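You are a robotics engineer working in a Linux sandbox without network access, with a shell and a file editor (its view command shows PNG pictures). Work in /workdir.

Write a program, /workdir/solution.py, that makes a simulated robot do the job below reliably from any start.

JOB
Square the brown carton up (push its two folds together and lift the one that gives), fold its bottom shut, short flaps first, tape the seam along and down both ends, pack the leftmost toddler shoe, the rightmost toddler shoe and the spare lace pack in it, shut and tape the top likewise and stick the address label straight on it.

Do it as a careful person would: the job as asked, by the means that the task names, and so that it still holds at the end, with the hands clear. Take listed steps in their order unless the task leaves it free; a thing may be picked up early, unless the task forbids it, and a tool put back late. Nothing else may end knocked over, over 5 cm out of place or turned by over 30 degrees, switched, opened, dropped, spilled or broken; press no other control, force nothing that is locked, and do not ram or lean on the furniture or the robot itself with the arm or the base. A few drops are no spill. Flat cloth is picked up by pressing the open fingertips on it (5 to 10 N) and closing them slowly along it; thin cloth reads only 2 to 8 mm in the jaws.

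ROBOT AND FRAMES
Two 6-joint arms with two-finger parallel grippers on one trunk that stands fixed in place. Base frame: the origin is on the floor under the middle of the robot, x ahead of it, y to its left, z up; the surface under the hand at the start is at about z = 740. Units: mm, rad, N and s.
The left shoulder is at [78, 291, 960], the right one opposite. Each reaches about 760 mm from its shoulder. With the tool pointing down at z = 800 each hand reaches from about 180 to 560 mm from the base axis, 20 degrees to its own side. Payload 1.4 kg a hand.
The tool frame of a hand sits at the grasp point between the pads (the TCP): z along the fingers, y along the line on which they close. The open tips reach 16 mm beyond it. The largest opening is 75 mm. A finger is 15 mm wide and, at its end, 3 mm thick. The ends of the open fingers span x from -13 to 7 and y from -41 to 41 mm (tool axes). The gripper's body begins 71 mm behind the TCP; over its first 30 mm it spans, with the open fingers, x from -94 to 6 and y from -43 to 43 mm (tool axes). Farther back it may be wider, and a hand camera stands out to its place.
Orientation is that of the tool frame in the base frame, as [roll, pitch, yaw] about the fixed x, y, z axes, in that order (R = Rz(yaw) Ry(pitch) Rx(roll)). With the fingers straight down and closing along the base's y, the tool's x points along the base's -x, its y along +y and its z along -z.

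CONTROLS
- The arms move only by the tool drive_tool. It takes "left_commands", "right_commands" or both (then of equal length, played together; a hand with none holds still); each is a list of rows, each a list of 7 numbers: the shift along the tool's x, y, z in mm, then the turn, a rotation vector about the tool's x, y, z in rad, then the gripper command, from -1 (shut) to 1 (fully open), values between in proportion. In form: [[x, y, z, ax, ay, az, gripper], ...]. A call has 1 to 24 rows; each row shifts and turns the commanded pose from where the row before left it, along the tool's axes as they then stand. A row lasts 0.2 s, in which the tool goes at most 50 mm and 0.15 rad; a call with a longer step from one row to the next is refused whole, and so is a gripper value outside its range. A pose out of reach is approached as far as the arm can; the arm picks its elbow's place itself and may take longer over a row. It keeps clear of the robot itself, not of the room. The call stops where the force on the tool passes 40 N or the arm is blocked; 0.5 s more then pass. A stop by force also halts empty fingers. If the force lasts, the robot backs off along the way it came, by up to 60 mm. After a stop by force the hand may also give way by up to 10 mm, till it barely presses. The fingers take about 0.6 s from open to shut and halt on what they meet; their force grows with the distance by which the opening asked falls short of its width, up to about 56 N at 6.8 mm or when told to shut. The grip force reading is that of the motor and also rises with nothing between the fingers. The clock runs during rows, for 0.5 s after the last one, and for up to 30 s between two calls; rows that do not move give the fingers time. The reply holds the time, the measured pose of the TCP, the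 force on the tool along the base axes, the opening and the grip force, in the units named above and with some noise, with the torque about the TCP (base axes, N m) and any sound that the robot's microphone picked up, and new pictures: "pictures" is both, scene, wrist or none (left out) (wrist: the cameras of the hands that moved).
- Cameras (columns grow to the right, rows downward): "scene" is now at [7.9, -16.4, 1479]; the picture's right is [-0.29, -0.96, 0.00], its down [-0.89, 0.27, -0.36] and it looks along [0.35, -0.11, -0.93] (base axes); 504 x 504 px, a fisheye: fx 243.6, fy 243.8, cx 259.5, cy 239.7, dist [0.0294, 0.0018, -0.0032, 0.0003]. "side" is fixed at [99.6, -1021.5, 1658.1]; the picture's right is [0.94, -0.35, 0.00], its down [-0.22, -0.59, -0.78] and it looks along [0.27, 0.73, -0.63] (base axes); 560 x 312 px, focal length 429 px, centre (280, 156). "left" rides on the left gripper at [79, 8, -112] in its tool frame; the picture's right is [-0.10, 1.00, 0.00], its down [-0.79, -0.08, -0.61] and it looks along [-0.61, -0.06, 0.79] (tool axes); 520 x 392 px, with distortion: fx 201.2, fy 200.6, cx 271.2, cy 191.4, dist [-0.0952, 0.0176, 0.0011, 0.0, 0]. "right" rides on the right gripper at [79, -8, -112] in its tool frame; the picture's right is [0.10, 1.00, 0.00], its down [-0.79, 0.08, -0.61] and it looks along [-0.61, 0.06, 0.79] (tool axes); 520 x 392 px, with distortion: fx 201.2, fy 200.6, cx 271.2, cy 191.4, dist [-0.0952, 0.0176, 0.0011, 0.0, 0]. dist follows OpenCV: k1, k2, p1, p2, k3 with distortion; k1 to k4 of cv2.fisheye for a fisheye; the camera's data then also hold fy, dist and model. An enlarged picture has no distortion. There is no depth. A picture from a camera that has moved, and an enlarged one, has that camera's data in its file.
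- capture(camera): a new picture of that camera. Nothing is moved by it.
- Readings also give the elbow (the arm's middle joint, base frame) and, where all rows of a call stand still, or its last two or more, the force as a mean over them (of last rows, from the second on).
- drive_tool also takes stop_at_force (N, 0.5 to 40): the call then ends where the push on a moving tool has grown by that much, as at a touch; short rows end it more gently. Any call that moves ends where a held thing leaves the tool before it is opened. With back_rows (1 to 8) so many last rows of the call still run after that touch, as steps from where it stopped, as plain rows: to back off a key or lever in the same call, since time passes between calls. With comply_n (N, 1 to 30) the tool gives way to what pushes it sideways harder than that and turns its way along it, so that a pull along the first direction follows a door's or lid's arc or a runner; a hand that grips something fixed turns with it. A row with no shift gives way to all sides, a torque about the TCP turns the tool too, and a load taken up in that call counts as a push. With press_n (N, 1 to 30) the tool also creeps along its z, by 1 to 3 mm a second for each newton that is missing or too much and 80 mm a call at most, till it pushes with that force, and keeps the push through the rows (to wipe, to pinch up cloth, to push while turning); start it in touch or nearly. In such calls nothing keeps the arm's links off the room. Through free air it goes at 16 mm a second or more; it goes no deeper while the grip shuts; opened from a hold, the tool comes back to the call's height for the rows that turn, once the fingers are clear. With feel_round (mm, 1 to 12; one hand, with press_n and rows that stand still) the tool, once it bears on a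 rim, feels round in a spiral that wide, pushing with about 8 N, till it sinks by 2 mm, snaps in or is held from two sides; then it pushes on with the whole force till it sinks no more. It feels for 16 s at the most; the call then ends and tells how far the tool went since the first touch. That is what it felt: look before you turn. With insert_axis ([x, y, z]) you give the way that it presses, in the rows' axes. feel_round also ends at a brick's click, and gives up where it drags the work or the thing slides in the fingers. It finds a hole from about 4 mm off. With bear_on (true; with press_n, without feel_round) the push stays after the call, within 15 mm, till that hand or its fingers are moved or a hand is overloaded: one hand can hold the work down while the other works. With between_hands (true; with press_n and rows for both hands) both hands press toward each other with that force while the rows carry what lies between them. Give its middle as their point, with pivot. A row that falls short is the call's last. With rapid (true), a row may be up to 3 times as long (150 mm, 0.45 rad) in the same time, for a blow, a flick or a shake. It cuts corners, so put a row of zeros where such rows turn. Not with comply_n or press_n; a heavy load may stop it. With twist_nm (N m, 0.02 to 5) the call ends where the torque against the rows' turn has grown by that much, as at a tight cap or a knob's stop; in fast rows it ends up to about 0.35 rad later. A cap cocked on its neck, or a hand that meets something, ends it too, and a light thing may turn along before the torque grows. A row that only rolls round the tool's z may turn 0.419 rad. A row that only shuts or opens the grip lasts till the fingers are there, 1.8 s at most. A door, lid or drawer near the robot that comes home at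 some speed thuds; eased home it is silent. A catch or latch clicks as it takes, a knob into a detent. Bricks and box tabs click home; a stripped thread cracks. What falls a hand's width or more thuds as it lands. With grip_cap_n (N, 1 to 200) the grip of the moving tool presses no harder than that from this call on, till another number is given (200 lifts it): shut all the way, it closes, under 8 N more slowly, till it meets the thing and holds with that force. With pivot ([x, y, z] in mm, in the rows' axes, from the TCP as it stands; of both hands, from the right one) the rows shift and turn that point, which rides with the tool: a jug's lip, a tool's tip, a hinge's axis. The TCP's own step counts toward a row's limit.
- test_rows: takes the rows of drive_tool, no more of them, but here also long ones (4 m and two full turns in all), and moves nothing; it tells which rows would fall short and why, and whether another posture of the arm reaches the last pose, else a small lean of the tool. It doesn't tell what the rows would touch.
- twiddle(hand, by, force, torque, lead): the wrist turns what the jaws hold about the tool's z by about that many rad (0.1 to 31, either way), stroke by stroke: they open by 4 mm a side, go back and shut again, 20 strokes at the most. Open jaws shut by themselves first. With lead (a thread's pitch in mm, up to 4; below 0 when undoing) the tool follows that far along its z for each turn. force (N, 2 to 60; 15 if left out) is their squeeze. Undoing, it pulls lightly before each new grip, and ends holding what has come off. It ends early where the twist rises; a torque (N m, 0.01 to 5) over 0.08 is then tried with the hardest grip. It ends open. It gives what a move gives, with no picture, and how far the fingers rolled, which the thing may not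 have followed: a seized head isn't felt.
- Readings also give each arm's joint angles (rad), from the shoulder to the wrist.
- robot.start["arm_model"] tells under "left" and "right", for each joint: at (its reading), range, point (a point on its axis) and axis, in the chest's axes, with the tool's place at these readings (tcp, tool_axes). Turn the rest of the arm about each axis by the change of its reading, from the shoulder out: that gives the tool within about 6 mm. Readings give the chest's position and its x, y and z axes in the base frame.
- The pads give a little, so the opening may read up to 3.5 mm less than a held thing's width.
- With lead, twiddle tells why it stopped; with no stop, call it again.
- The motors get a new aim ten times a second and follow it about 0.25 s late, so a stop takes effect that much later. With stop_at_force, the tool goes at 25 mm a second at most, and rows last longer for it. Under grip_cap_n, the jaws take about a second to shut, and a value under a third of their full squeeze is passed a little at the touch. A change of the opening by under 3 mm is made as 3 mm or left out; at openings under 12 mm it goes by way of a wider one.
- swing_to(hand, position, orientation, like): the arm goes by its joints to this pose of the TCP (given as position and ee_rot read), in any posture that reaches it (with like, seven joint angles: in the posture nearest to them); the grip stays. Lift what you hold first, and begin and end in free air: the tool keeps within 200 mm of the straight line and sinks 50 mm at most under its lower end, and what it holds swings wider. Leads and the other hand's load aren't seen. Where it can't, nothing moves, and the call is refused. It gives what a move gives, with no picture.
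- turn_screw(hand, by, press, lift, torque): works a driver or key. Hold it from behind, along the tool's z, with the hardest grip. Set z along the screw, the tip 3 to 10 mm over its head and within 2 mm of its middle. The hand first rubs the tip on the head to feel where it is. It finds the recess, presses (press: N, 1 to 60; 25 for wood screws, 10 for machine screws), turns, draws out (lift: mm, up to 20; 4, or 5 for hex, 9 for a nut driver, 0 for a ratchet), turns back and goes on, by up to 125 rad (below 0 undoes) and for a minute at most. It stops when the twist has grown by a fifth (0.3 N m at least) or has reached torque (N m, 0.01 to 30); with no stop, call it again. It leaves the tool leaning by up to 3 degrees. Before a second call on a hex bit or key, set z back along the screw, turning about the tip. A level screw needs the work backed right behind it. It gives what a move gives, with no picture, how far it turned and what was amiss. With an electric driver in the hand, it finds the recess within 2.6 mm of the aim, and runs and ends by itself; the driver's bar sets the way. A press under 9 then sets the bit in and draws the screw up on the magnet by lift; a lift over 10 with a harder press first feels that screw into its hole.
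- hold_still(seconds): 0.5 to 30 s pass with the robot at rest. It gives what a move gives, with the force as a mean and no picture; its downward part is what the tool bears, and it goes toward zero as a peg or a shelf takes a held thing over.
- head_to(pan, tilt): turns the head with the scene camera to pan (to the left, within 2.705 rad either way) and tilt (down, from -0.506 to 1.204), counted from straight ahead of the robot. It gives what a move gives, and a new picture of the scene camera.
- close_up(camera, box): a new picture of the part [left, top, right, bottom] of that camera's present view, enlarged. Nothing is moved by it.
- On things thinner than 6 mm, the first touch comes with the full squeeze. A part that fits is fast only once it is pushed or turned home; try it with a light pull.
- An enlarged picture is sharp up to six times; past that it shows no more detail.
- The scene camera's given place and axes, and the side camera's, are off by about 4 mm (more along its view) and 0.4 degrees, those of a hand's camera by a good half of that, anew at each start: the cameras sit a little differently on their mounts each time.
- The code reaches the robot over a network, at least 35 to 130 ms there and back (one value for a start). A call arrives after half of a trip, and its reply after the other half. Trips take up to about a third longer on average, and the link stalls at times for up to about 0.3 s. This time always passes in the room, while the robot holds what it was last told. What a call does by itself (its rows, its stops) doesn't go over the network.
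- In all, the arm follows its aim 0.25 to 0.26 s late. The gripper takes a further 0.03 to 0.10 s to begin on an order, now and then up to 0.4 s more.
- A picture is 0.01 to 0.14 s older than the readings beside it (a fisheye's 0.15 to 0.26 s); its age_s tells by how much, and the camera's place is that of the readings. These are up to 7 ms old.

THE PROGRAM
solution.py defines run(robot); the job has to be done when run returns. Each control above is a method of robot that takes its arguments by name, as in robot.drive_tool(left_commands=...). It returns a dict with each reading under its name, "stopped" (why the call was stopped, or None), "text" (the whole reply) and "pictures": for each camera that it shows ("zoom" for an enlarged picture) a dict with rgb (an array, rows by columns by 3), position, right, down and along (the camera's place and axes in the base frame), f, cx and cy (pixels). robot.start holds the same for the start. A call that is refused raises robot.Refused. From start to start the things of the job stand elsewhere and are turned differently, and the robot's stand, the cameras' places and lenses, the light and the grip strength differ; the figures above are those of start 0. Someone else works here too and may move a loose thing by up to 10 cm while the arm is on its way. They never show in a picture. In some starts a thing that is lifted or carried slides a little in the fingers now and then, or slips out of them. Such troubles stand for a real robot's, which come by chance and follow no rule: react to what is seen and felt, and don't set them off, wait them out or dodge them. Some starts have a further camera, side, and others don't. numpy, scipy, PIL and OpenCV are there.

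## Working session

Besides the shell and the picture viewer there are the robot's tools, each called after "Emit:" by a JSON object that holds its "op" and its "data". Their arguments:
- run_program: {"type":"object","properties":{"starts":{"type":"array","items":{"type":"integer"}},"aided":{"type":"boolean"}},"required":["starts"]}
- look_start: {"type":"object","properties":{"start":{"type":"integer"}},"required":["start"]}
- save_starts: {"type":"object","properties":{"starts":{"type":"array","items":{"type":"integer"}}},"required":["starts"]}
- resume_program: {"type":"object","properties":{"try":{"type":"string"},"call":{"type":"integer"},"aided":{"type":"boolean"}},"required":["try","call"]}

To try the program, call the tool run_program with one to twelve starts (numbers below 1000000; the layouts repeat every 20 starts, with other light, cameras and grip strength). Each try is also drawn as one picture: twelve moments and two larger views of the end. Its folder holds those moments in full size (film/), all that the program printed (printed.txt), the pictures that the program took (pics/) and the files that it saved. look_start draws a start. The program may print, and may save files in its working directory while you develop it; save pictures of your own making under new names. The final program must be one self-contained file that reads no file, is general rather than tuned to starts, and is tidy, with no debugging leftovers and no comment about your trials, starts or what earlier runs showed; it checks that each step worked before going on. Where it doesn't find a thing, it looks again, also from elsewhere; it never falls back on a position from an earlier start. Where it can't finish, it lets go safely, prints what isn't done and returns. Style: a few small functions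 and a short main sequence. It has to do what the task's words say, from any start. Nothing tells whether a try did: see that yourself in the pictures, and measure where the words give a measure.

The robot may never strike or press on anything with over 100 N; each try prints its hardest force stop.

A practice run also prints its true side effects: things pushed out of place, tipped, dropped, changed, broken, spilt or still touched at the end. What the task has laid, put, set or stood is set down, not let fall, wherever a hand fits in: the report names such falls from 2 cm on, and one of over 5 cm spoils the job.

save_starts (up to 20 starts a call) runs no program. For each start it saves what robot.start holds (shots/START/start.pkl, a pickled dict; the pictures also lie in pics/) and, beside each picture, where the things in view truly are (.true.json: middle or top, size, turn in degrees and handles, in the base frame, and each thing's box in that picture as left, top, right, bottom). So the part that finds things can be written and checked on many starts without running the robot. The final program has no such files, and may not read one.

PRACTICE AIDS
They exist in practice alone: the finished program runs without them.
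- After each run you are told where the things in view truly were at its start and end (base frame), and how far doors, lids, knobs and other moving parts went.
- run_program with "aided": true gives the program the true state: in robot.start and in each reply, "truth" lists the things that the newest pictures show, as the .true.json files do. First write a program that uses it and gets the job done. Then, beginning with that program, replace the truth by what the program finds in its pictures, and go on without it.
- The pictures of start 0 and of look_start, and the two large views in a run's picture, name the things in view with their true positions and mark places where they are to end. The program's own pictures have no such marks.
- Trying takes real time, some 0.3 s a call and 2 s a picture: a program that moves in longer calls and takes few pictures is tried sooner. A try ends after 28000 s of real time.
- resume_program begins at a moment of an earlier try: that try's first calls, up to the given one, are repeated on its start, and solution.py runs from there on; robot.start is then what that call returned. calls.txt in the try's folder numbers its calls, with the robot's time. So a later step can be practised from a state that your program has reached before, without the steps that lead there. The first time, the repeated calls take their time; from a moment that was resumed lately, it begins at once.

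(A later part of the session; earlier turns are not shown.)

```bash
cd /workdir; cat sol/e_tape.py
```

```text
# ---------------------------------------------------------------- taping
# The gun's frame is at its middle as it lies on its side, with x from the handle to the roller.

ROLLER, HANDLE, GUN_WEIGHT = vec(141, -50, 0), vec(-50, -17.5, -4), (vec(25, 0, 0), 4.6)
GUN_GRASP = tool(slant(X, 5), X)
LANE = np.r_[grid(range(-116, 117, 3), [-6, 6], [TOP + 1]), grid([-124], [-6, 6], range(14, 42, 3))]


def in_hand(point):
    return (point - HANDLE) @ GUN_GRASP


def at_gun(gun, up, jaw=None):
    """The right hand at the gun's handle; close to the robot's plate it comes in aslant."""
    gap = np.linalg.norm((abs(gun.at(HANDLE)) - PLATE_CORNER).clip(0))
    away = spin(X, np.interp(gap, [55, 95], [14, 0]))
    return {"right": gun.goal(HANDLE + 29 * Z + away @ Z * up, away @ GUN_GRASP, jaw, NIL, NIL)}


def whereabouts(arms, eyes, kind):
    """The frame of the leftmost thing of a kind. After a failure it is looked for anew."""
    if eyes.failures:
        with suppress(Trouble):
            look_for(arms, eyes, kind, len(eyes.places[kind.name]))
    return eyes.places[kind.name][0]


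def come_over(arms, eyes, hand, kind, above):
    """Bring a hand over the place where a thing was last seen, and make sure of it with the hand's camera.
    After a failure the head has just looked for it, and that will do."""
    places = eyes.places[kind.name]
    arms.travel(above(places[0], 150))
    arms.settle(above(places[0], 0), within=4)
    thing = eyes.thing_from(hand, kind) or eyes.failures and places[0]
    if not thing or thing.apart(places[0]) > (28 if kind is SHOE else 45) + 10 * eyes.failures:
        arms.move(above(places[0], 150))
        raise Trouble(f"the {kind.name} isn't where it was")
    along = places[0].local(thing.origin)[0] * (kind is SHOE)       # seen end on, this is unsure
    places[0] = thing.moved(np.clip(along * 0.6, -9, 9) - along, 0, 0)
    return places[0]


def reach_down(arms, hand, over):
    """Lower the open hand round a low thing till its tips meet the table, and lift them just clear of it."""
    arms.settle(over(6), speed=10)
    for up in range(0, -40, -6):
        arms.move(over(up), speed=6, trim=3)
        if arms[hand].miss()[2] < -4:
            break
    print("   table at", round(up - arms[hand].miss()[2]))
    arms.settle(over(min(4, up - arms[hand].miss()[2] + 6)), speed=6)


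def take_gun(arms, eyes):
    whereabouts(arms, eyes, GUN)
    gun = come_over(arms, eyes, "right", GUN, lambda gun, up: at_gun(gun, 70 + 0.7 * up, 56))
    reach_down(arms, "right", lambda up: at_gun(gun, up))
    if not 16 < arms.grip("right", 0) < 28:
        raise Trouble("the right hand missed the tape gun")
    arms.right.load, arms.right.source = (in_hand(GUN_WEIGHT[0]), GUN_WEIGHT[1]), arms.right.source or arms.right.goal
    arms.move(at_gun(gun, 10), at_gun(gun, 230), speed=14)


def put_back(arms, hand):
    """Set what a hand carries down where it was taken."""
    arm = arms[hand]

    def over(up):
        closing = arm.source.turn[:, 1]
        return {hand: arm.source._replace(point=arm.source.point + up * unit(Z - closing * closing[2]))}
    arms.travel(over(230), 25)
    arms.settle(over(30), speed=15)
    arms.move(over(2), speed=6, trim=2)
    arm.load = NIL, 0
    arms.move(over(0), speed=5, wait=1)
    arms.grip(hand, min(75, arm.opening + 33))
    arms.move(over(50), over(170), speed=20)
    arm.source = None


class Roller:
    """Guides the gun's roller in the carton's frame: by place along a face, by force into it."""

    def __init__(self, arms, box):
        self.arms, self.box, self.at = arms, box, in_hand(ROLLER)
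        self.x, self.z, self.force, self.heard = 0, 0, NIL, ""

    def goal(self, x, z, pitch, push=NIL, y=0, yaw=0):
        nose = vec(cos(pitch), 0, -sin(pitch))
        turn = spin(Z, yaw) @ np.c_[nose, np.cross(-Y, nose), -Y] @ GUN_GRASP
        return {"right": self.box.goal(vec(x, y, z), turn, 0, push, self.at)}

    def hover(self, x):
        self.arms.travel(self.goal(x, TABLE + 250 - self.box.origin[2], 90), 25)

    def go(self, x, z, pitch, push_x=None, push_z=None, speed=6, yaw=0):
        """Where no push is given, the force that the last step lacked is added; sideways it gives way beyond 5 N."""
        push = vec(self.force[0] if push_x is None else push_x, self.force[1], self.force[2] if push_z is None else push_z)
        self.arms.move(self.goal(x, z, pitch, push, 0, yaw), speed=speed)
        self.heard += self.arms.heard
        force = push + self.arms.right.strain() @ self.box.turn
        aside = self.arms.right.stiffness() @ self.box.turn[:, 1] @ self.box.turn
        self.force = np.clip(force - aside / aside[1] * (force[1] - np.clip(force[1], -5, 5)), -30, 30)
        self.x, y, self.z = self.box.local(self.arms.right.place(self.at))
        log("  %d %d %d > %d %d %d F" % (x, z, pitch, self.x, y, self.z), *self.force.round(1), self.arms.heard.split("\n")[0], truly(self))

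    def listen(self, end):
        if "rip" not in self.heard:
            raise Trouble(f"no tape ran off at the carton's {end} end")

    def correct(self, x, z):
        """Take the roller to be at (x, z), as felt from the carton's faces."""
        self.at = self.at + self.box.turn @ vec(x - self.x, 0, z - self.z) @ self.arms.right.turn
        self.x, self.z = x, z

    def align(self, eyes):
        """See how far to the side the roller truly is."""
        arm, across = self.arms.right, self.box.turn[:, 1]
        off = (eyes.roller() - arm.place(self.at)) @ across
        self.at = self.at + off * across @ arm.turn


def side_hold(box, up, press=0, pull=0):
    """The left fingertip on the back flap, out of the gun's way."""
    return {"left": box.goal(vec(-75, 64, TOP + 3 + up), aslant(36, -46, -170), 0, -press * Z - pull * X)}


def tape_first_end(roller):
    """Press the tape on the right end wall, roll up it and over the edge."""
    roller.go(163, 0, 92, 0, 0, speed=15)
    roller.go(146, 0, 92, -1.5)
    for push in (-3, -5.5):
        roller.go(roller.x, 0, 92, push)
    wall = roller.x
    for z in (8, 20, 32):
        roller.go(wall, z, 92, -6)
    roller.listen("right")
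    for z in range(38, 100, 5):
        roller.go(wall, z, 92, -2.2)
        if roller.x < wall - 12:
            break
    else:
        raise Trouble("the roller doesn't come over the carton's edge")
    over = roller.z + 4
    for inside in (21, 30):
        roller.go(wall - inside, over, 92, 0, 0)
        roller.go(wall - inside, over - 4, 92, None, -1.5)
        roller.go(wall - inside, roller.z - 3, 92, None, -7)
        if roller.x < wall - 12:
            break
        roller.go(wall + 4, over + 6, 92, 0, 0)
    roller.go(wall - 40, roller.z, 92, None, -7)
    roller.correct(roller.x + 135 - wall, 65)


def roll_to(roller, x, press=8):
    """The roller doesn't slide sideways, so it is steered the way that it is pushed."""
    pitch = np.interp(x, [-110, -20, 60, 100], [22, 60, 88, 92])
    roller.go(x, roller.z, pitch, None, -press, yaw=-1.3 * roller.force[1])


def tape_far_end(roller):
    """Roll on till the roller drops over the edge, then down the left end wall, and tip the blade into the tape."""
    for x in (*range(45, -91, -15), *range(-104, -180, -7)):
        if x >= -104:
            top = roller.z
        roll_to(roller, x, 8 if x > -100 else 5.5)
        if roller.z < top - 10:
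            break
    roller.force = NIL
    clear = max(roller.x - 12, x - 24)
    for down in (28, 36):
        roller.go(clear, top - down, 18, yaw=6)       # turned so, the handle clears the left arm
    idle, roller.heard = roller.force[0], ""
    roller.go(roller.x, top - 36, 18, idle + 1.6, yaw=6)
    for down, pitch, yaw in ((36, 18, 4), (46, 20, 0), (55, 23, 0), (62, 27, 0)):
        roller.go(roller.x, top - down, pitch, idle + 5, yaw=yaw)
        if roller.force[2] < -9:
            raise Trouble("the gun catches on the carton's edge")
    for pitch in range(35, 66, 6):
        roller.go(roller.x, top - down, pitch, idle + 4.6)
        if "snap" in roller.arms.heard:
            break
    roller.arms.move(roller.goal(roller.x - 25, top - down, 38), roller.goal(roller.x - 35, top + 25, 38, y=-35), speed=12)


def tape_seam(arms, eyes, box):
    roller = Roller(arms, box)
    roller.hover(125)
    roller.go(165, 95, 92, 0, 0, speed=15)
    roller.go(165, 20, 92, 0, 0, speed=15)
    roller.align(eyes)
    tape_first_end(roller)
    for x in (80, 60):
        roll_to(roller, x)
    arms.move(straddle(box, 35), speed=10)
    arms.move(side_hold(box, 35))
    arms.settle(side_hold(box, 10))
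    arms.move(side_hold(box, 0), side_hold(box, 0, 9), side_hold(box, 0, 17, 1.5), speed=6, trim=3)
    tape_far_end(roller)
    roller.hover(100)
    arms.move(side_hold(box, 0), side_hold(box, 60), speed=15)
    roller.listen("left")


def tape(arms, eyes):
    if eyes.carton().apart(station(eyes, eyes.box.origin[2])) > 25 and eyes.flaps == AJAR:
        let_go_of_end(arms, steer(arms, eyes, Y, 47, STATIONS), Y, 47)
    take_gun(arms, eyes)
    hold_shut(arms, eyes)
    tape_seam(arms, eyes, eyes.box)
    put_back(arms, "right")
    rest_hands(arms)
    eyes.carton(SHUT)
    if eyes.tape_on(LANE) < 0.95:
        raise Trouble("the tape doesn't cover the seam")
```

```bash
cd /workdir; cat sol/h_run.py; cat sol/c_flat.py
```

```text
# ---------------------------------------------------------------- the job

STEPS = [
    ("find the things", look_round),
    ("calibrate the left arm", calibrate, "left"),
    ("calibrate the right arm", calibrate, "right"),
    ("square the carton up", square_up),
    ("stand it bottom up", stand_up),
    ("fold the left bottom flap", fold_left_flap),
    ("fold the right bottom flap", fold_right_flap),
    ("fold the back bottom flap", roll_flap, Y),
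    ("fold the front bottom flap", roll_flap, -Y),
    ("tape the bottom", tape),
    ("turn the carton on its end", turn_on_end),
    ("turn it on its bottom", turn_on_bottom),
    ("pack the leftmost shoe", pack, SHOE, 43, 39),
    ("pack the rightmost shoe", pack, SHOE, 43, -44),
    ("pack the lace pack", pack, PACK, 68, 0, 44),
    ("fold the left top flap", fold_left_flap),
    ("fold the right top flap", fold_right_flap),
    ("fold the back top flap", roll_flap, Y, True),
    ("fold the front top flap", roll_flap, -Y),
    ("tape the top", tape),
    ("stick the label on", stick_label),
    ("press the label down", press_label),
]


def let_go(arms):
    """Put back what is carried, let go of the rest and draw the hands away."""
    for arm in (arms.left, arms.right):
        arms.move({arm.hand: Goal(arm.place(), arm.turn)}, speed=10, wait=6)
        if arm.source and arm.opening > 12 > arm.jaw:
            arms.shift(15, **{arm.hand: Z * max(0, TABLE + 285 - arm.tcp[2])})
            put_back(arms, arm.hand)
        else:
            arm.load = NIL, 0
            arms.grip(arm.hand, min(75, arm.opening + 25))
            arms.shift(15, **{arm.hand: 20 * Z - 50 * arm.turn[:, 2]})
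            rest_hands(arms, [arm.hand])
    rest_hands(arms)


def attempt(arms, eyes, step, *arguments):
    """Tell whether a step worked, at one of several tries."""
    for eyes.failures in range(6):
        try:
            step(arms, eyes, *arguments)
            return True
        except Trouble as trouble:
            print("Trouble:", trouble)
            spy("box")
        for _ in range(3):
            with suppress(Trouble):
                let_go(arms)
                break
    return False


def run(robot):
    arms = Arms(robot)
    eyes = Eyes(arms)
    for done, (_, *step) in enumerate(STEPS):
        if not attempt(arms, eyes, *step):
            print("Not done:", "; ".join(name for name, *_ in STEPS[done:]))
            return
    print("The carton is packed, taped and labelled.")


# ---------------------------------------------------------------- the flat carton

UPRIGHT = tool(-Z, -Y)
FLAT_AREA = patch(-FOLD, FOLD, -136, 136)
FOLD_HANDS = patch(-FOLD - 92, -FOLD, 0, 80), patch(FOLD, FOLD + 34, -15, 40)      # the room that they need
VIEWS = {       # places of a hand's camera, and the side of the hand that it is on
    "left": [(240, 50, 1000, -120), (330, 150, 1000, 150), (420, 150, 1000, 90), (420, -50, 1000, 30),
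             (240, -150, 1060, 0), (330, 150, 1000, 30), (240, -50, 1000, 120)],
    "right": [(500, -250, 1000, 60), (240, -350, 1060, 30), (240, -350, 1000, 120), (240, -50, 1000, 150),
              (240, -50, 1060, -30), (240, -350, 1060, -60), (420, -350, 1000, -90)]}


def at_rest(hand, swing=0, reach=0):
    out = heading(swing)
    return Goal(SHOULDER[hand] + np.clip(reach, 175 + abs(swing), 470) * out + (20 if reach else 70) * Z, tool(slant(out, 10), -out))


REST = {"left": at_rest("left"), "right": at_rest("right", -65)}


def rest_hands(arms, hands=SIDE):
    """Hands up, and out of the head's view."""
    for _ in range(4):
        rest = {hand: REST[hand] for hand in hands if np.linalg.norm(arms[hand].place() - REST[hand].point) > 30}
        low = {hand: Z * (930 - arms[hand].place()[2]) for hand in rest if arms[hand].place()[2] < 920}
        if not rest:
            return arms.regain(hands)
        with suppress(Trouble):
            if low:
                arms.shift(30, **low)
            arms.travel(rest)
    raise Trouble("the hands don't come clear")


def look_for(arms, eyes, kind, count=1):
    """Things of a kind: seen by the head, or else by a hand's camera from several sides."""
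    hand, known = "right" if kind is GUN else "left", eyes.places.get(kind.name)
    middle, within = (vec(280, -480, TABLE), 380) if kind is GUN else (vec(450, -20, TABLE), 500)
    views = [at_rest(hand, swing) for swing in ((-65, -30, 0, -90) if kind is GUN else (-30, 30, 0))]
    if known and eyes.box:
        middle, within, way = known[0].origin, 80 + 70 * count + 40 * eyes.failures, known[0].origin - SHOULDER[hand]
        views.insert(0, at_rest(hand, bearing(way), np.hypot(*way[:2]) - 70))
    found = [] if eyes.box else eyes.find(kind, middle, within, count)
    for view in views:
        if len(found) == count:
            break
        arms.travel({hand: view._replace(jaw=75)})
        found = eyes.find(kind, middle, within, count, eyes.peek(hand, view.point))
        if len(found) < count or not eyes.box:
            found = max(eyes.find(kind, middle, within, count), found, key=len)
    if len(found) < count:
        raise Trouble(f"the {kind.name} can't be found")
    rightmost = (known or sorted(found, key=lambda thing: -thing.origin[1]))[-1]
    eyes.places[kind.name] = sorted(found, key=lambda thing: -np.linalg.norm(thing.origin - rightmost.origin))
    return eyes.places[kind.name][0]


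def look_round(arms, eyes):
    rest_hands(arms)
    for kind, count in ((FLAT, 1), (SHOE, 2), (PACK, 1), (LABEL, 1), (GUN, 1)):
        look_for(arms, eyes, kind, count)
    eyes.survey()


def calibrate(arms, eyes, hand):
    """Learn where a hand truly is by its readings, from its views of the flat carton."""
    rest_hands(arms)
    arm, flat, views = arms[hand], look_for(arms, eyes, FLAT), []
    for *eye, side in VIEWS[hand]:
        turn = tool(vec(360, -170, TABLE) - eye, heading(side)) @ spin(Y, 22)
        arms.move({hand: Goal(vec(*eye), turn, 75, NIL, HAND_CORNERS[0])}, speed=45, wait=2)
        views.append((eyes.peek(hand, flat.origin), arm.angles))
    arms.move({hand: REST[hand]}, speed=45)
    flaws, error, fitting = arm_flaws(hand, flat, views)
    print("  ", hand, *flaws.round(1), "%.2f" % fitting)
    if fitting < 0.5 or flat.apart(look_for(arms, eyes, FLAT)) > 8:
        raise Trouble(f"the views of the {hand} hand don't agree")
    arm.flaws, eyes.errors[hand] = flaws, error


def footing(eyes, flat):
    """How far from the table's edge a fingertip is that stands beside the left fold."""
    return eyes.support(flat.at(vec(-FOLD - 15, 0, 0)))


def squaring_spot(eyes, flat):
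    """Where the flat carton, about square to the robot, and the hands at its folds have room."""
    def cost(spot):
        rooms = (*[eyes.room(spot.at(area)) for area in (FLAT_AREA, *FOLD_HANDS)], spot.at(FLAT_AREA)[:, 0].min() - 166,
                 footing(eyes, spot) - 30, min(eyes.room(flat.toward(spot, part).at(FLAT_AREA)) for part in np.linspace(0.15, 1, 7)))
        return flat.apart(spot) + 10 * abs(spot.deg + 90) + sum(max(0, 20 - room)**2 for room in rooms) / 2
    return min((Frame(x, y, TABLE, deg) for x, y, deg in grid(range(316, 401, 8), range(-330, -60, 8), [-90, -95, -100])), key=cost)


def slide_flat(arms, eyes, flat, end):
    """Press a fingertip of each hand on the flat carton, far apart, and take it along."""
    places = patch(-FOLD + 25, FOLD - 25, -110, 110, 10)
    places = places[np.minimum(flat.at(places), end.at(places))[:, 0] > 280]
    across = flat.toward(end, 0.5).at(places)[:, 1]
    room = vec(*[min(55, eyes.room(np.array([flat.at(place), end.at(place)]) + 50 * X)) for place in places])

    def tips(part, up, press=0, drag=0):
        step = {}
        for hand, k in SIDE.items():
            point = places[np.argmax(k * across + 2 * room)] + up * Z
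            way = flat.toward(end, part + 0.1).at(point) - flat.toward(end, part - 0.1).at(point)
            push = drag * way / (np.linalg.norm(way) + 1) - Z * press
            step[hand] = Goal(flat.toward(end, part).at(point), tool(slant(X, 4), -X), 0, push)
        return step
    arms.travel(tips(0, 90))
    arms.settle(tips(0, 15))
    arms.move(tips(0, 0), tips(0, 0, 5), speed=6, wait=1)
    arms.move(*[tips(part, 0, 5, 3.5) for part in np.linspace(0.2, 1, 5)], speed=10, wait=2)
    arms.move(tips(1, 0), tips(1, 30), speed=10)


def lay_out(arms, eyes):
    """Bring the flat carton to where there is room to square it up."""
    spot = None
    for _ in range(7):
        rest_hands(arms)
        flat = look_for(arms, eyes, FLAT)
        spot = spot or squaring_spot(eyes, flat)
        if flat.apart(spot) < 20 and flat.at(FLAT_AREA)[:, 0].min() > 170 and footing(eyes, flat) > 25:
            return flat
        slide_flat(arms, eyes, flat, flat.toward(spot, 1 / np.ceil(flat.apart(spot) / 130)))
    raise Trouble("the flat carton doesn't come free")


def fold_stop(flat, point, lean, push=NIL):
    """The left fingertip as a stop at the left fold."""
    return flat.goal(point, tool(slant(X, lean), -Y), 0, push, 16 * Z)


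def clamp_folds(arms, flat):
    """Set a fingertip on the table beside each fold, and push the carton against the left one."""
    def tips(up, press, gap=25, push=0):
        return {"left": fold_stop(flat, vec(-FOLD - 15, 0, up), 37, push * X - press * Z),
                "right": flat.goal(vec(FOLD - 2 + gap, 0, up + 16), UPRIGHT, 0, -push * X - press * Z * 0.7, NIL)}
    arms.travel(tips(100, 0))
    arms.settle(tips(15, 0))
    arms.move(tips(0, 0), tips(0, 3.5), speed=5, wait=1)
    arms.move(tips(0, 3.5, -29), tips(0, 3.5, -23, 9), speed=5, wait=2)
    if abs(span(arms) - 2 * FOLD + 3) > 20:
        raise Trouble("the fingertips aren't at the folds")
    return flat.moved(-23, 0, 0)


def span(arms):
    return np.linalg.norm(arms.left.place(16 * Z) - arms.right.place(16 * Z))


def open_up(arms, eyes):
    """Push the folds together, lift the right one over its dead point and bend the creases well past square."""
    flat = clamp_folds(arms, lay_out(arms, eyes))
    stop, start, width = flat.local(arms.left.place(16 * Z)), flat.local(arms.right.tcp), span(arms)
    last = np.interp(flat.origin[1], [-338, -258, -150, -70], [-10, 70, 70, 150])      # how far the left fold is slid along
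    aside = max(last, 70)

    def corner(deg, slid):
        return start + vec(170 * (cos(deg) - 1) + slid - 5, 0, 170 * sin(deg) - 2)

    def hold(deg, slid, push):
        point = stop + (vec(slid, 0, deg / 6) if slid else 0)
        return fold_stop(flat, point, np.interp(deg, [80, 110], [tilt, 60]), push * X - Z * (0 if slid else 2))

    def lift(deg, slid, push, jaw=0):
        below = 14 + 0.3 * np.clip(deg - 25, 0, 30)
        point = corner(deg, slid) + vec(1 + 0.28 * below + jaw / 2, 0, 16 - below)
        return {"left": hold(deg, slid, push),
                "right": flat.goal(point, UPRIGHT, jaw, -push * unit(corner(deg, 0) - stop - 13 * Z), NIL)}

    def fork(deg, push, slid=aside, out=0, more=NIL):
        turn = tool(slant(X, deg / 2 - 90), -Y)
        depth = 25 * cos(deg / 2) / sin(deg / 2) - 16 - out
        return {"right": flat.goal(corner(deg, slid) + turn[:, 2] * depth, turn, 50, turn[:, 2] * push + more, NIL)}
    for most, tilt in ((16.5, 39), (18, 47), (20, 51), (22, 49)):       # well tilted, the left tip bears between the plies
        arms.move(lift(8, 0, 12), lift(8, 0, most), speed=6, wait=7)
        arms.move(lift(15, 0, 12), lift(25, 0, 8), lift(40, 0, 5), speed=6)
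        print("   span", most, span(arms) - width)
        if span(arms) < width - 10:
            break
    if not 10 < width - span(arms) < 42:
        arms.move(lift(0, 0, 5), speed=6)
        raise Trouble("the carton doesn't open")
    arms.move(*[lift(deg, 0, push) for deg, push in ((60, 3), (80, 2))], speed=8)
    arms.move(lift(80, 1, 1), lift(80, aside, 1), lift(90, aside, 1, 25), lift(100, aside, 1, 50), speed=10, wait=1)
    leaning = tool(slant(X, -40), -Y)
    arms.move({"right": flat.goal(corner(100, aside) + vec(6, 0, 6), leaning, 50, NIL, vec(0, 25, 16))}, speed=8, wait=1)
    arms.move(*[{**fork(deg, 2, more=-down * Z), "left": hold(deg, aside, 2)} for deg, down in ((100, 0), (110, 3))], speed=8, wait=1)
    arms.shift(12, left=flat.turn @ vec(-140, 0, 185))
    eyes.box = flat.moved(last - 85, 0, ON_SIDE - TABLE)
    spy("flat")
    arms.move(fork(125, 2, more=-3 * Z), fork(135, 2, more=-2 * Z), fork(143, 3), speed=8, wait=10)
    spy("flat")
    arms.move(fork(136, 2, last, more=-X * min(2, (aside - last) / 10)), speed=8, wait=2)
    arms.move(*[fork(deg, 0, last, out) for deg, out in ((130, 0), (115, 0), (100, 5), (90, 15), (90, 60))], speed=8)
    rest_hands(arms)


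def square_up(arms, eyes):
    if not eyes.box:
        open_up(arms, eyes)
    if abs(eyes.carton(OPEN).shear) > 20:
        raise Trouble("the carton doesn't stay square")
```

```bash
cd /workdir; cat sol/a_base.py
```

```text
"""Set up, tape, pack, shut and label a carton with two arms. Units: mm, N, degrees (joints in rad)."""
import re
from collections import namedtuple
from contextlib import suppress

import cv2
import numpy as np
from scipy.ndimage import correlate
from scipy.optimize import least_squares, minimize
from scipy.spatial.transform import Rotation

TABLE = 740.0
X, Y, Z = np.eye(3)
NIL = np.zeros(3)
TIP = np.array([-3.0, 0.0, 13.0])    # middle of the shut fingertips, tool axes

# The tool's point `at` is to be at `point` and push with `push` there; jaw is the opening (None: as it is).
Goal = namedtuple("Goal", "point turn jaw push at", defaults=(None, NIL, TIP))


class Trouble(Exception):
    """A step did not work."""


# ---------------------------------------------------------------- geometry

def vec(*values):
    return np.array(values, float)


def unit(v):
    return v / np.linalg.norm(v)


def sin(deg):
    return np.sin(np.radians(deg))


def cos(deg):
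    return np.cos(np.radians(deg))


def heading(deg):
    return vec(cos(deg), sin(deg), 0)


def bearing(v):
    return np.degrees(np.arctan2(v[1], v[0]))


def wrap(deg, period=360):
    return (deg + period / 2) % period - period / 2


def spin(axis, deg):
    """Matrix of a turn about a unit axis."""
    k = np.array([[0, -axis[2], axis[1]], [axis[2], 0, -axis[0]], [-axis[1], axis[0], 0]])
    return np.eye(3) + sin(deg) * k + (1 - cos(deg)) * k @ k


def turn_between(one, other):
    return Rotation.from_matrix(one.T @ other).as_rotvec()


def tool(fingers, camera):
    """Tool axes from the way that the fingers point and the side that the camera is on."""
    z = unit(fingers)
    x = unit(camera - z * (camera @ z))
    return np.c_[x, np.cross(z, x), z]


def slant(toward, deg):
    """Straight down, swung by deg toward a level direction."""
    return toward * sin(deg) - Z * cos(deg)


class Frame:
    """An upright frame: its origin and the heading of its x axis."""

    def __init__(self, x, y, z, deg):
        self.origin, self.deg, self.turn = vec(x, y, z), deg, spin(Z, deg)

    def at(self, points):
        return self.origin + np.asarray(points) @ self.turn.T

    def local(self, points):
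        return (points - self.origin) @ self.turn

    def moved(self, *by):
        return Frame(*self.at(by), self.deg)

    def turned(self, deg):
        return Frame(*self.origin, self.deg + deg)

    def toward(self, other, part):
        return Frame(*self.origin + (other.origin - self.origin) * part, self.deg + (other.deg - self.deg) * part)

    def apart(self, other):
        """About how far the corners of a carton go from one frame to the other."""
        return np.hypot(*(other.origin - self.origin)[:2]) + 2.5 * abs(other.deg - self.deg)

    def goal(self, point, turn, jaw=None, push=NIL, at=TIP):
        return Goal(self.at(point), self.turn @ turn, jaw, self.turn @ push, at)


def grid(*axes):
    return np.stack(np.meshgrid(*axes, indexing="ij"), -1).reshape(-1, len(axes)).astype(float)


def patch(x0, x1, y0, y1, z=0):
    """Points all over a level rectangle."""
    return grid(np.linspace(x0, x1, 2 + int(x1 - x0) // 25), np.linspace(y0, y1, 2 + int(y1 - y0) // 25), [z])


# ---------------------------------------------------------------- arms

SIDE = {"left": 1, "right": -1}
SHOULDER = {"left": vec(60, 300, 960), "right": vec(60, -300, 960)}
UPPER_ARM, FOREARM, FOREARM_BEND, WRIST = 264.0, np.hypot(245, 60), np.arctan2(60, 245), 74.0
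WRIST_TO_TCP = vec(44, 0, 166.3)
HAND_CORNERS = np.r_[[vec(79, 0, -114)], grid([-90, 2], [-39, 39], [-86])]     # the camera and the gripper's body
GUARDED = np.r_[grid([-80, -2], [-47, 47], [-64]), grid([-29, 1], [-39, 39], [-37])]     # what the robot keeps off itself
PLATE_CORNER = vec(165, 430, 860)
WALLS = []        # frames of the walls that have been seen; the room lies to the right of their x axes
HANGING = np.diag([-1.0, 1.0, -1.0])
LOW = vec(-2.58, -1.53, 0.40, -1.53, 0.04, -2.05)
HIGH = vec(3.01, 2.05, 3.05, 1.53, 3.10, 2.05)
STIFFNESS = vec(80, 80, 80, 10, 10, 10)               # N m / rad
FRICTION = vec(5, 10, 9, 7, 7, 6) / 1000              # how far a moving joint trails its command
FLAWLESS = np.zeros(11)       # an arm's flaws: what its joint readings are off by, and the shift and tilt of its foot


def foot(hand, flaws):
    """Where an arm's first joint is, and how it is tilted."""
    return SHOULDER[hand] + flaws[6:9], spin(X, flaws[9]) @ spin(Y, flaws[10])


def forward(hand, q, flaws=FLAWLESS):
    """TCP, tool axes, and a point and the direction of each joint's axis."""
    k, d, (base, tilt) = SIDE[hand], np.degrees(q) + flaws[:6], foot(hand, flaws)
    swivel = tilt @ spin(Z, -k * d[0])
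    shoulder = base + swivel @ (20 * X)
    elbow = shoulder + swivel @ spin(Y, d[1]) @ (UPPER_ARM * Z)
    knuckle = elbow + swivel @ spin(Y, d[1] + d[2] - 90) @ vec(245, 0, 60)
    pitched = swivel @ spin(Y, d[1] + d[2] + d[3] - 180)
    wrist = knuckle - pitched @ (WRIST * Z)
    yawed = pitched @ spin(X, k * (d[4] - 90))
    turn = yawed @ spin(Z, k * d[5]) @ HANGING
    points = np.array([base, shoulder, elbow, knuckle, wrist, wrist])
    axes = np.array([-k * tilt[:, 2], swivel[:, 1], swivel[:, 1], swivel[:, 1], k * pitched[:, 0], k * yawed[:, 2]])
    return wrist + turn @ WRIST_TO_TCP, turn, points, axes


def inverse(hand, tcp, turn, flaws=FLAWLESS):
    """Joint angles for a pose, whatever their ranges; too far out, the elbow comes out straight."""
    base, tilt = foot(hand, flaws)
    k, wrist = SIDE[hand], (tcp - turn @ WRIST_TO_TCP - base) @ tilt
    swivel = bearing(wrist)
    m = spin(Z, -swivel) @ tilt.T @ turn @ HANGING
    pitch = np.arctan2(m[0, 2], m[2, 2])
    out, up = np.hypot(*wrist[:2]) - 20 + WRIST * np.sin(pitch), wrist[2] + WRIST * np.cos(pitch)
    span = np.clip(np.hypot(out, up), 20, UPPER_ARM + FOREARM - 1e-3)
    lift = np.arctan2(out, up) - np.arccos((UPPER_ARM**2 + span**2 - FOREARM**2) / (2 * UPPER_ARM * span))
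    elbow = np.pi + FOREARM_BEND - np.arccos((UPPER_ARM**2 + FOREARM**2 - span**2) / (2 * UPPER_ARM * FOREARM))
    return vec(-k * np.radians(swivel), lift, elbow, wrap(pitch - lift - elbow + np.pi, 2 * np.pi),
               np.pi / 2 - k * np.arcsin(np.clip(m[1, 2], -1, 1)), k * np.arctan2(m[1, 0], m[1, 1])) - np.radians(flaws[:6])


def arm_balls(tcp, turn, points, axes):
    """Middles and radii of balls round the elbow, the wrist, its motor and the hand."""
    motor = points[4] + np.cross(axes[3], points[3] - points[4]) * 0.95
    return np.r_[points[2:5], [motor], tcp + HAND_CORNERS @ turn.T], vec(80, 55, 52, 48, 33, 17, 17, 17, 17)


def outside(beyond):
    """How far points are from a block, by how far they are beyond its faces."""
    return np.linalg.norm(beyond.clip(0), axis=1) + beyond.max(1).clip(None, 0)


def overlaps(hand, q, flaws):
    """By how much an arm comes too near to the head's mast, the plate that it stands on, its own camera and the walls."""
    arm, (read, turn, joints, _) = forward(hand, q, flaws), forward(hand, q)
    links = np.r_[np.linspace(*joints[2:4], 5), joints[4:5], np.linspace(*arm[2][2:4], 5), arm[2][4:5]]
    upper = np.r_[np.linspace(joints[0] - 70 * Z, joints[0], 3), np.linspace(*joints[1:3], 12)]
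    balls, radii = arm_balls(*arm)
    gaps = outside(abs(np.r_[balls, read + GUARDED @ turn.T]) - PLATE_CORNER) - np.r_[radii, [21] * len(GUARDED)]
    return vec(101 - np.hypot(links[:, 0] + 35, links[:, 1]).min(), -gaps.min(),
               88 - np.linalg.norm(upper - read - turn @ HAND_CORNERS[0], axis=1).min(),
               *[(wall.local(balls)[:, 1] + radii).max() for wall in WALLS]).clip(0)


def posture(hand, goal, flaws=FLAWLESS):
    """Joint angles for a goal; near a limit the tool leans about its point as little as needed."""
    q, low, high = inverse(hand, goal.point - goal.turn @ goal.at, goal.turn, flaws), LOW + 0.06, HIGH - 0.06
    if (q > low).all() and (q < high).all() and not overlaps(hand, q, flaws).any():
        return q

    def miss(q):
        tcp, turn = forward(hand, q, flaws)[:2]
        return np.r_[tcp + turn @ goal.at - goal.point, 15 * turn_between(goal.turn, turn), overlaps(hand, q, flaws) / 3]
    fit = least_squares(miss, np.clip(q, low + 0.05, high - 0.05), bounds=(low, high), xtol=1e-5)
    if np.linalg.norm(fit.fun[:3]) > 8:
        raise Trouble(f"the {hand} hand can't reach {goal.point.round()}")
    return fit.x


def lean(hand, goal):
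    """By how many degrees the tool has to lean to get to a goal."""
    try:
        return np.degrees(np.linalg.norm(turn_between(goal.turn, forward(hand, posture(hand, goal))[1])))
    except Trouble:
        return 180


def jacobian(hand, q, at):
    """Metres that the tool's point `at` moves for each rad of each joint."""
    tcp, turn, points, axes = forward(hand, q)
    return np.cross(axes, tcp + turn @ at - points).T / 1000


class Arm:
    """What one soft arm has been told, and what it takes to make it land or push where it should."""

    def __init__(self, hand, reading):
        self.hand, self.flaws = hand, FLAWLESS
        self.read(reading)
        self.jaw = np.clip(self.opening, 0, 75)
        self.load = (NIL, 0.0)        # where a held thing's weight acts (tool axes), and how much
        self.source = None            # the goal at which it was taken
        self.restart()

    def read(self, reply):
        turn = Rotation.from_euler("xyz", reply[self.hand + "_ee_rot"]).as_matrix()
        self.angles = inverse(self.hand, vec(*reply[self.hand + "_position"]), turn)
        self.tcp, self.turn = forward(self.hand, self.angles, self.flaws)[:2]
        self.opening, self.joints = reply[self.hand + "_grip_width"], reply[self.hand + "_joint angles"]

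    def restart(self):
        self.goal = Goal(self.place(), self.turn)
        self.wish = self.told = self.angles
        self.rub, self.trim = np.zeros(6), NIL

    def place(self, at=TIP):
        return self.tcp + self.turn @ at

    def miss(self):
        return self.goal.point - self.place(self.goal.at)

    def aim(self, goal):
        """Joint command for a goal: its posture, plus what the push, the load and the friction take."""
        q = posture(self.hand, goal, self.flaws)
        torque = jacobian(self.hand, q, goal.at).T @ (goal.push + self.trim)
        torque += jacobian(self.hand, q, self.load[0]).T @ (Z * self.load[1])
        wish = q + torque / STIFFNESS
        self.rub = np.clip(self.rub + (wish - self.wish) / 0.006, -1, 1)
        self.goal, self.wish, self.jaw = goal, wish, self.jaw if goal.jaw is None else goal.jaw
        return np.clip(wish + self.rub * FRICTION, LOW + 0.01, HIGH - 0.01)

    def line_to(self, goal, count):
        """Goals on the straight way to a goal, turned as the joints would have it."""
        start, end = posture(self.hand, self.goal, self.flaws), posture(self.hand, goal, self.flaws)
        tcp, turn = forward(self.hand, start, self.flaws)[:2]
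        return [goal._replace(point=point, turn=forward(self.hand, q, self.flaws)[1]) for point, q in
                zip(np.linspace(tcp + turn @ goal.at, goal.point, count + 1), np.linspace(start, end, count + 1))][1:-1] + [goal]

    def rows_to(self, q, count):
        poses = [forward(self.hand, self.told + (q - self.told) * i / count)[:2] for i in range(count + 1)]
        return [[*(r0.T @ (p1 - p0)), *turn_between(r0, r1), self.jaw / 37.5 - 1]
                for (p0, r0), (p1, r1) in zip(poses, poses[1:])]

    def stiffness(self):
        """The force for each mm that the goal's point is held off it."""
        j = jacobian(self.hand, self.angles, self.goal.at)
        return np.linalg.inv(j / STIFFNESS @ j.T) / 1000

    def strain(self):
        """The force that the arm spends on top of the goal's push."""
        return self.trim + self.stiffness() @ self.miss()

    def learn(self, most):
        trim = 0.25 * self.trim + 0.75 * self.strain()
        self.trim = trim * min(1, most / (np.linalg.norm(trim) + 1e-9))


class Arms:
    def __init__(self, robot):
        self.robot = robot
        self.left, self.right = Arm("left", robot.start), Arm("right", robot.start)
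        self.heard, self.astray = "", set(SIDE)

    def __getitem__(self, hand):
        return getattr(self, hand)

    def call(self, name, **arguments):
        try:
            reply = getattr(self.robot, name)(**arguments)
        except self.robot.Refused as refusal:
            raise Trouble(f"{name} was refused: {refusal}")
        if "left_position" in reply:
            self.left.read(reply)
            self.right.read(reply)
        return reply

    def drive(self, rows, **options):
        """A row that falls short ends its call; if it is by little, the other rows are sent again."""
        self.heard, done, short = "", 0, 0
        while done < len(next(iter(rows.values()))):
            commands = {f"{hand}_commands": np.array(r[done:done + 24]).tolist() for hand, r in rows.items()}
            reply = self.call("drive_tool", pictures="none", **commands, **options)
            self.heard += reply["text"].partition("heard:")[2]
            last = re.search(r"\(row (\d+):.*?short by ([\d.]+) mm", reply["text"])
            done, short = (done + int(last[1]), short + 3 + float(last[2])) if last else (done + 24, short)
            if reply["stopped"] or last:
                self.astray |= rows.keys()
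            if reply["stopped"] or short > 32:
                for hand in rows:
                    self[hand].restart()
                raise Trouble(reply["stopped"] or "an arm fell short")

    def regain(self, hands):
        """Rows count from the last command, so where that isn't known exactly it is given anew."""
        for hand in sorted(self.astray.intersection(hands)):
            tcp, turn = forward(hand, self[hand].told)[:2]
            with suppress(Trouble):
                self.call("swing_to", hand=hand, position=tcp.tolist(), like=list(self[hand].joints),
                          orientation=Rotation.from_matrix(turn).as_euler("xyz").tolist())
                self.astray.remove(hand)

    def move(self, *steps, speed=30, wait=0, trim=0):
        """Go through steps, each {hand: Goal}, at speed mm a row. With trim, what was missed at the end
        is made up for in the following moves, by so many newtons at most."""
        hands = [hand for hand in SIDE if any(hand in step for step in steps)]
        rows = {hand: [] for hand in hands}
        for hand in hands if not trim else ():
            self[hand].trim = NIL
        for step in steps:
            aims = {h: self[h].aim(step[h]) if h in step else self[h].told for h in hands}
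            count = 1
            while True:
                part = np.array([self[h].rows_to(aims[h], count) for h in hands])
                over = max(np.linalg.norm(part[..., :3], axis=2).max() / speed,
                           np.linalg.norm(part[..., 3:6], axis=2).max() / min(0.145, 0.03 + speed / 250))
                if over <= 1:
                    break
                count = max(count + 1, int(count * over))
            for hand, more in zip(hands, part):
                rows[hand] += more.tolist()
                self[hand].told = aims[hand]
        for hand in hands:
            rows[hand] += [[0] * 6 + rows[hand][-1][6:]] * wait
        self.drive(rows)
        for hand in hands if trim else ():
            self[hand].learn(trim)

    def travel(self, step, speed=45):
        """Go a long way in free air."""
        lines = {hand: self[hand].line_to(goal, 7) for hand, goal in step.items()}
        self.move(*[dict(zip(lines, goals)) for goals in zip(*lines.values())], speed=speed)
        self.regain(step)

    def settle(self, step, speed=20, within=2.5):
        """Go to a step in free air and correct the landing."""
        for hand in step:
            self[hand].trim = NIL
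        for _ in range(3):
            self.move(step, speed=speed, trim=4)
            miss = max(np.linalg.norm(self[hand].miss()) for hand in step)
            if miss < within:
                break
        log("settle", *[self[hand].miss().round() for hand in step if miss > 8])
        if miss > 22:
            raise Trouble("something is in the way of a hand")

    def shift(self, speed=20, **by):
        """Shift hands from their last goals, and stop pushing."""
        self.move({h: self[h].goal._replace(point=self[h].goal.point + d, push=NIL) for h, d in by.items()},
                  speed=speed)

    def grip(self, hand, jaw, most=200):
        """Open or shut the jaws where the hand is, and tell the opening."""
        self[hand].jaw = jaw
        self.drive({hand: [[0] * 6 + [jaw / 37.5 - 1]] * 3}, grip_cap_n=most)
        return self[hand].opening
```

```bash
cd /workdir; cat sol/f_pack.py sol/g_label.py; cat dev/stub.py; ls runs | tail -30
```

```text
# ---------------------------------------------------------------- packing

Grasp = namedtuple("Grasp", "height squeeze turns tilts end")
GRASPS = {SHOE.name: Grasp(30, 25, [0], (28, 36, 44, 20, 12), vec(-40, 0, 12)),
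          PACK.name: Grasp(23, 16, (0, 180), (40, 44, 32, 25, 14, 4, -10), vec(-22, 0, 0))}
FLOOR = -46.5


def at_thing(thing, kind, tilt, up=0, jaw=None):
    return {"left": thing.goal(Z * (GRASPS[kind.name].height + up), aslant(tilt, 0, 180), jaw, NIL, NIL)}


def over_thing(thing, kind, tilt, up=0):
    return at_thing(thing.moved(-tilt, 0, 0), kind, tilt, 72 + up, 75)


def awkward(step, box, height):
    """How far a hand has to lean for a step, plus how much too near its arm comes to a carton of this height."""
    (hand, goal), = step.items()
    if lean(hand, goal) > 30:
        return 180
    balls, radii = arm_balls(*forward(hand, posture(hand, goal)))
    gap = (outside(abs(box.local(balls)) - [124, 89, height]) - radii).min()
    return lean(hand, goal) + max(0, 22 - gap) / 2


def best_grasp(kind, source, box, *later):
    """The turn and the tilt of the left hand that suit a thing's place best, and its later ones too,
    and how awkward they are."""
    def fault(grasp):
        turn, tilt = grasp
        return max(3, *[awkward(step(source.turned(turn), kind, tilt), box, TOP + 86) for step in (over_thing, at_thing)],
                   *[lean("left", at_thing(place, kind, tilt)["left"]) / 3 for place in later])
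    best = min(grid(GRASPS[kind.name].turns, GRASPS[kind.name].tilts), key=fault)
    return *best, fault(best)


def take(arms, eyes, kind, turn, tilt, off=NIL):
    """Grip the leftmost thing of a kind, so far off its middle. Tell the way from it to where the arm is at ease."""
    def above(thing, up):
        return over_thing(thing.turned(turn).moved(*off), kind, tilt, up)
    thing = come_over(arms, eyes, "left", kind, above).turned(turn).moved(*off)
    if kind is PACK:
        reach_down(arms, "left", lambda up: at_thing(thing, kind, tilt, up))
    else:
        arms.move(at_thing(thing, kind, tilt), speed=10, trim=2)
    if not 30 < arms.grip("left", 0, GRASPS[kind.name].squeeze) < 68:
        raise Trouble(f"the left hand missed the {kind.name}")
    inward = (SHOULDER["left"] - thing.origin) * [1, 1, 0]
    return unit(inward) * min(1, np.linalg.norm(inward) / 150 - 2)


def fetch(arms, eyes, kind):
    """Take a far thing by its near end and draw it nearer. Tell where it is then."""
    nearer = take(arms, eyes, kind, 0, 48, GRASPS[kind.name].end)
    arms.shift(10, left=45 * nearer + 6 * Z)
    arms.shift(6, left=-6 * Z)
    arms.grip("left", 70)
    arms.shift(20, left=30 * nearer + 90 * Z)
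    thing = eyes.places[kind.name][0]
    thing.origin += 45 * nearer
    return thing


def pack(arms, eyes, kind, x, y, up=0):
    """Lower a thing through the middle of the opening, then aside and against the right wall."""
    box, thing = eyes.carton(), whereabouts(arms, eyes, kind)
    for _ in range(3):
        if best_grasp(kind, thing, box)[2] > 12 and np.linalg.norm(thing.origin - SHOULDER["left"]) > 550:
            thing = fetch(arms, eyes, kind)
    turn, tilt, _ = best_grasp(kind, thing, box, box.moved(x, y, FLOOR + up), box.moved(x, 0, FLOOR + 150))
    nearer = take(arms, eyes, kind, turn, tilt)
    arms.left.load, arms.left.source = (NIL, 0.8), arms.left.goal
    arms.shift(15, left=70 * Z)
    arms.shift(25, left=145 * Z + 70 * nearer)

    def at(x, y, up, dip=0):
        return at_thing(eyes.box.moved(x, y, FLOOR), kind, tilt - dip, up)
    dip = max(0, tilt - 28) * (kind is SHOE)        # toe first, so that the hand's camera clears the left flap
    arms.travel(at(28, 0, 205 + dip, dip), 30)
    arms.settle(at(28, 0, 200 + dip, dip))
    arms.move(at(28, 0, 165, dip), at(x, 0, 150, dip), at(x, 0, 90, dip), at(x - 6, 0, 74, dip), speed=10, trim=2)
    for _ in range(3):       # the light carton may go along with the hand
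        arms.move(at(x - 6, y, 72, dip), at(x + 6, y, up + 12), speed=8, trim=2)
        if abs(eyes.carton(least_match=0.55).local(arms.left.tcp)[1] - y) < 20:
            break
    home = x + 12 * (kind is SHOE)
    arms.move(at(home + 6, y, up + 8), at(home + 6, y, up - 3), speed=8, wait=1, trim=2)
    if arms.left.opening < 20 or arms.left.miss()[2] < -32:
        raise Trouble(f"the {kind.name} hasn't gone into the carton")
    log("pack", tilt, arms.left.opening, arms.left.miss())
    arms.left.load, arms.left.source = (NIL, 0), None
    width = arms.grip("left", 0, 2)       # held loosely, it settles
    log("settled", width, arms.left.miss())
    spy("packed")
    arms.grip("left", width + 13)
    eyes.places[kind.name].pop(0)
    eyes.chart()
    arms.move(at(home, y, 60), at(home, 0, 85), at(x, 0, 200), speed=15)
    rest_hands(arms)
    spy("packed")


# ---------------------------------------------------------------- the label
# The label's frame is at its middle, with x from its free end toward the feeder.

# The fingers point skew degrees off the label's x; they dip by themselves, and pitch about the label's y.
Hold = namedtuple("Hold", "hand skew camera dip pitch")
HOLDS = [Hold("left", skew, camera, 0, pitch) for pitch in (15, 25, 34) for skew in (0, -15, 15, -30, 30) for camera in (90, -90)]
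HOLDS += [Hold("right", skew, -90, dip, 10) for dip in (10, 24, 36) for skew in (50, 60, 40)]
PINCH = -38       # between the label's end and the feeder's lip
PAPER, LIP = 0.25, 1.2      # jaws that read more hold these


def fingers_on_label(hold):
    return tool(slant(heading(hold.skew), 90 - hold.dip), heading(hold.skew + hold.camera))


def at_label(label, hold, x, up, jaw=None, back=0):
    turn = spin(Y, hold.pitch) @ fingers_on_label(hold)
    return {hold.hand: label.goal(vec(x, -hold.skew / 6, up) - back * heading(hold.skew), turn, jaw, NIL, TIP + 3 * Z)}


def label_hold(box, label):
    """The first way to take the label that is within reach and clear of the carton."""
    return min(HOLDS, key=lambda hold: max(3, *[awkward(at_label(label, hold, PINCH, 0, back=back), box, TOP) for back in (0, 42)]))


def take_label(arms, eyes, box):
    """Pinch the label's free end and draw it off the feeder. Tell how to hold it level."""
    label = (eyes.find(LABEL, eyes.places[LABEL.name][0].origin, 140) or [look_for(arms, eyes, LABEL)])[0].moved(0, 0, 75)
    hold = label_hold(box, label)
    print("  ", hold)
    x, low = PINCH - 4 * sin(hold.skew)**2 + min(5 * eyes.failures, 10), -8 * sin(hold.dip + hold.pitch)
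    arms.travel(at_label(label, hold, x, 130, 0, 48))
    arms.settle(at_label(label, hold, x, 65, back=52))
    label = eyes.label_from(hold.hand, label)
    arms.settle(at_label(label, hold, x, 0, 52, 43))
    for _ in range(5):
        arms.settle(at_label(label, hold, x, low), speed=8)
        spy(hold.hand)
        opening = arms.grip(hold.hand, 0)
        print("   opening", x, opening)
        if opening < LIP:
            arms.move(*[at_label(label, hold, x - out, up) for out, up in ((10, 6), (30, 25), (65, 65), (85, 140))], speed=8)
            return hold._replace(dip=0, pitch=12)
        arms.grip(hold.hand, 40)
        x -= 5
    raise Trouble("the fingers don't get hold of the label")


def true_up(arms, eyes, hold):
    """Show the label to the head, with the carton behind it. Tell where and how to hold it so that it lands straight."""
    arms.travel(at_label(eyes.box.moved(0, -24, TOP), hold, -80, 130, 0), 20)
    arms.settle(at_label(eyes.box.moved(0, -24, TOP), hold, -85, 100), speed=10)
    spy("label")
    aside, deg = eyes.label_in(hold)
    top = eyes.box.moved(0, -41 - aside + (hold.skew - deg) / 6, TOP)
    return top, hold._replace(skew=hold.skew - deg, pitch=38 + abs(hold.skew) / 6)


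def presser(top, hand, x, up, press=0):
    """A fingertip on top of the carton."""
    turn = aslant(-12, 18, -120) if hand == "right" else aslant(40, -42, 135)
    return {hand: top.goal(vec(x, 14 * (hand == "left"), 3 + up), turn, 0, -press * Z)}


def lay_label(arms, top, hold):
    """Let the hanging end touch down, lay the rest after it, and hold it down while the finger comes off."""
    other = "right" if hold.hand == "left" else "left"
    ahead = 1.8 * (hold.pitch - 38)       # the steeper it hangs, the nearer to the hand its end comes down
    arms.travel(at_label(top, hold, ahead - 9, 140, 0), 20)
    arms.settle(at_label(top, hold, ahead - 9, 112), speed=10)
    spy(hold.hand)
    spy("label")
    arms.move(*[at_label(top, hold, x + ahead * (up - 15) / 70, up) for x, up in ((-10, 76), (-20, 54), (-30, 32), (-36, 15))], speed=6)
    spy("label")
    arms.travel(presser(top, other, 45, 110))
    arms.settle(presser(top, other, 36, 30))
    arms.move(presser(top, other, 36, 0), presser(top, other, 36, 0, 8), speed=6)
    arms.move(at_label(top, hold, -38, 20, 14), speed=4, wait=2)
    arms.move(at_label(top, hold, -45, 20, back=10), at_label(top, hold, -52, 28, back=42), speed=5)
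    spy("label")
    arms.move(at_label(top.moved(0, 30 * SIDE[hold.hand], 0), hold, -52, 60, back=50))
    arms.move(presser(top, other, 36, 0), presser(top, other, 36, 25), speed=8)
    rest_hands(arms)
    spy("label")


def stick_label(arms, eyes):
    hold = take_label(arms, eyes, eyes.carton(SHUT))
    for _ in range(2):
        lay_label(arms, *true_up(arms, eyes, hold))
        with suppress(Trouble):
            return stuck_label(eyes)
    raise Trouble("the label doesn't stay on the carton")


def stuck_label(eyes):
    for label in eyes.find(STUCK, eyes.carton(least_match=0.5).origin, 90):
        return label
    raise Trouble("the label isn't on the carton")


def press_label(arms, eyes):
    """Dab the label down all over; a stroke would drag the carton along."""
    label = stuck_label(eyes).moved(0, 0, 2 * TOP)
    arms.travel(presser(label, "right", 40, 60))
    for x, y in grid([40, 0, -40], [-22, 0, 22]):
        arms.move(*[presser(label.moved(0, y, 0), "right", x, up, press)
                    for up, press in ((18, 0), (0, 0), (0, 5), (0, 0), (18, 0))], speed=10)
    rest_hands(arms)
    spy("label")
    if abs(wrap(stuck_label(eyes).deg - eyes.box.deg, 180)) > 10:
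        raise Trouble("the label is askew")
import sys; sys.path.insert(0,'/workdir/dev')
from full import *
def run(robot): go(robot,tries=3)
115_start329
115_start332
116_start340
116_start341
116_start343
116_start346
116_start347
116_start348
116_start352
116_start353
116_start354
116_start357
116_start358
116_start359
117_start362
117_start363
117_start364
117_start365
117_start367
117_start368
117_start369
117_start370
117_start371
117_start372
117_start375
117_start376
118_start302
118_start362
118_start365
118_start369
```

```bash
cd /workdir; cat runs/117_start368/printed.txt | head -30; grep -n -i "left the\|slip\|thud" runs/117_start368/calls.txt | head; wc -l runs/117_start368/calls.txt; ls runs/118_start302 runs/118_start362 | head -60; cat runs/118_start302/printed.txt | head -80
```

```text
Trouble: the tape gun isn't where it was
Trouble: stopped in row 10 (right hand): the held thing left the tool; the commanded pose is now the measured one
Trouble: something is in the way of a hand
Trouble: something is in the way of a hand
Trouble: something is in the way of a hand
Trouble: something is in the way of a hand
Trouble: something is in the way of a hand
Not done: tape the top; stick the label on; press the label down
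805 runs/117_start368/calls.txt
runs/118_start302:
calls.txt
ck_0look_round.pkl
ck_1calibrate.pkl
ck_2calibrate.pkl
ck_3square_up.pkl
ck_4stand_up.pkl
ck_5fold_left_flap.pkl
ck_6fold_right_flap.pkl
ck_7roll_flap.pkl
ck_8roll_flap.pkl
ck_9tape.pkl
d_006_flatcarton.pkl
d_007_shoe.pkl
d_008_lacepack.pkl
d_009_label.pkl
d_010_tapegun.pkl
d_013_flatcarton.pkl
d_029_flatcarton.pkl
d_030_flatcarton.pkl
d_047_flatcarton.pkl
d_048_flatcarton.pkl
d_056_flatcarton.pkl
d_064_flatcarton.pkl
d_072_flatcarton.pkl
d_082_flatcarton.pkl
d_090_flatcarton.pkl
d_098_flatcarton.pkl
d_116_flatcarton.pkl
d_124_flatcarton.pkl
d_139_fold.pkl
d_141_fold.pkl
d_146_box.pkl
d_147_box.pkl
d_160_box.pkl
d_161_box.pkl
d_167_box.pkl
d_174_box.pkl
d_196_spy.pkl
d_200_box.pkl
d_213_spy.pkl
d_216_box.pkl
d_225_spy.pkl
d_228_box.pkl
d_230_box.pkl
d_235_box.pkl
d_237_box.pkl
d_241_spy.pkl
d_246_box.pkl
d_251_box.pkl
d_255_spy.pkl
d_260_box.pkl
d_263_tapegun.pkl
d_276_box.pkl
d_280_near.pkl
d_289_box.pkl
d_296_roller.pkl
d_369_spy.pkl
d_387_box.pkl
d_389_tapegun.pkl
Trouble: stopped in row 6 (left hand): the force on the tool passed its limit at 40 N (the readings are from after the stop); the commanded pose is now the measured one
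Trouble: no tape ran off at the carton's left end
```

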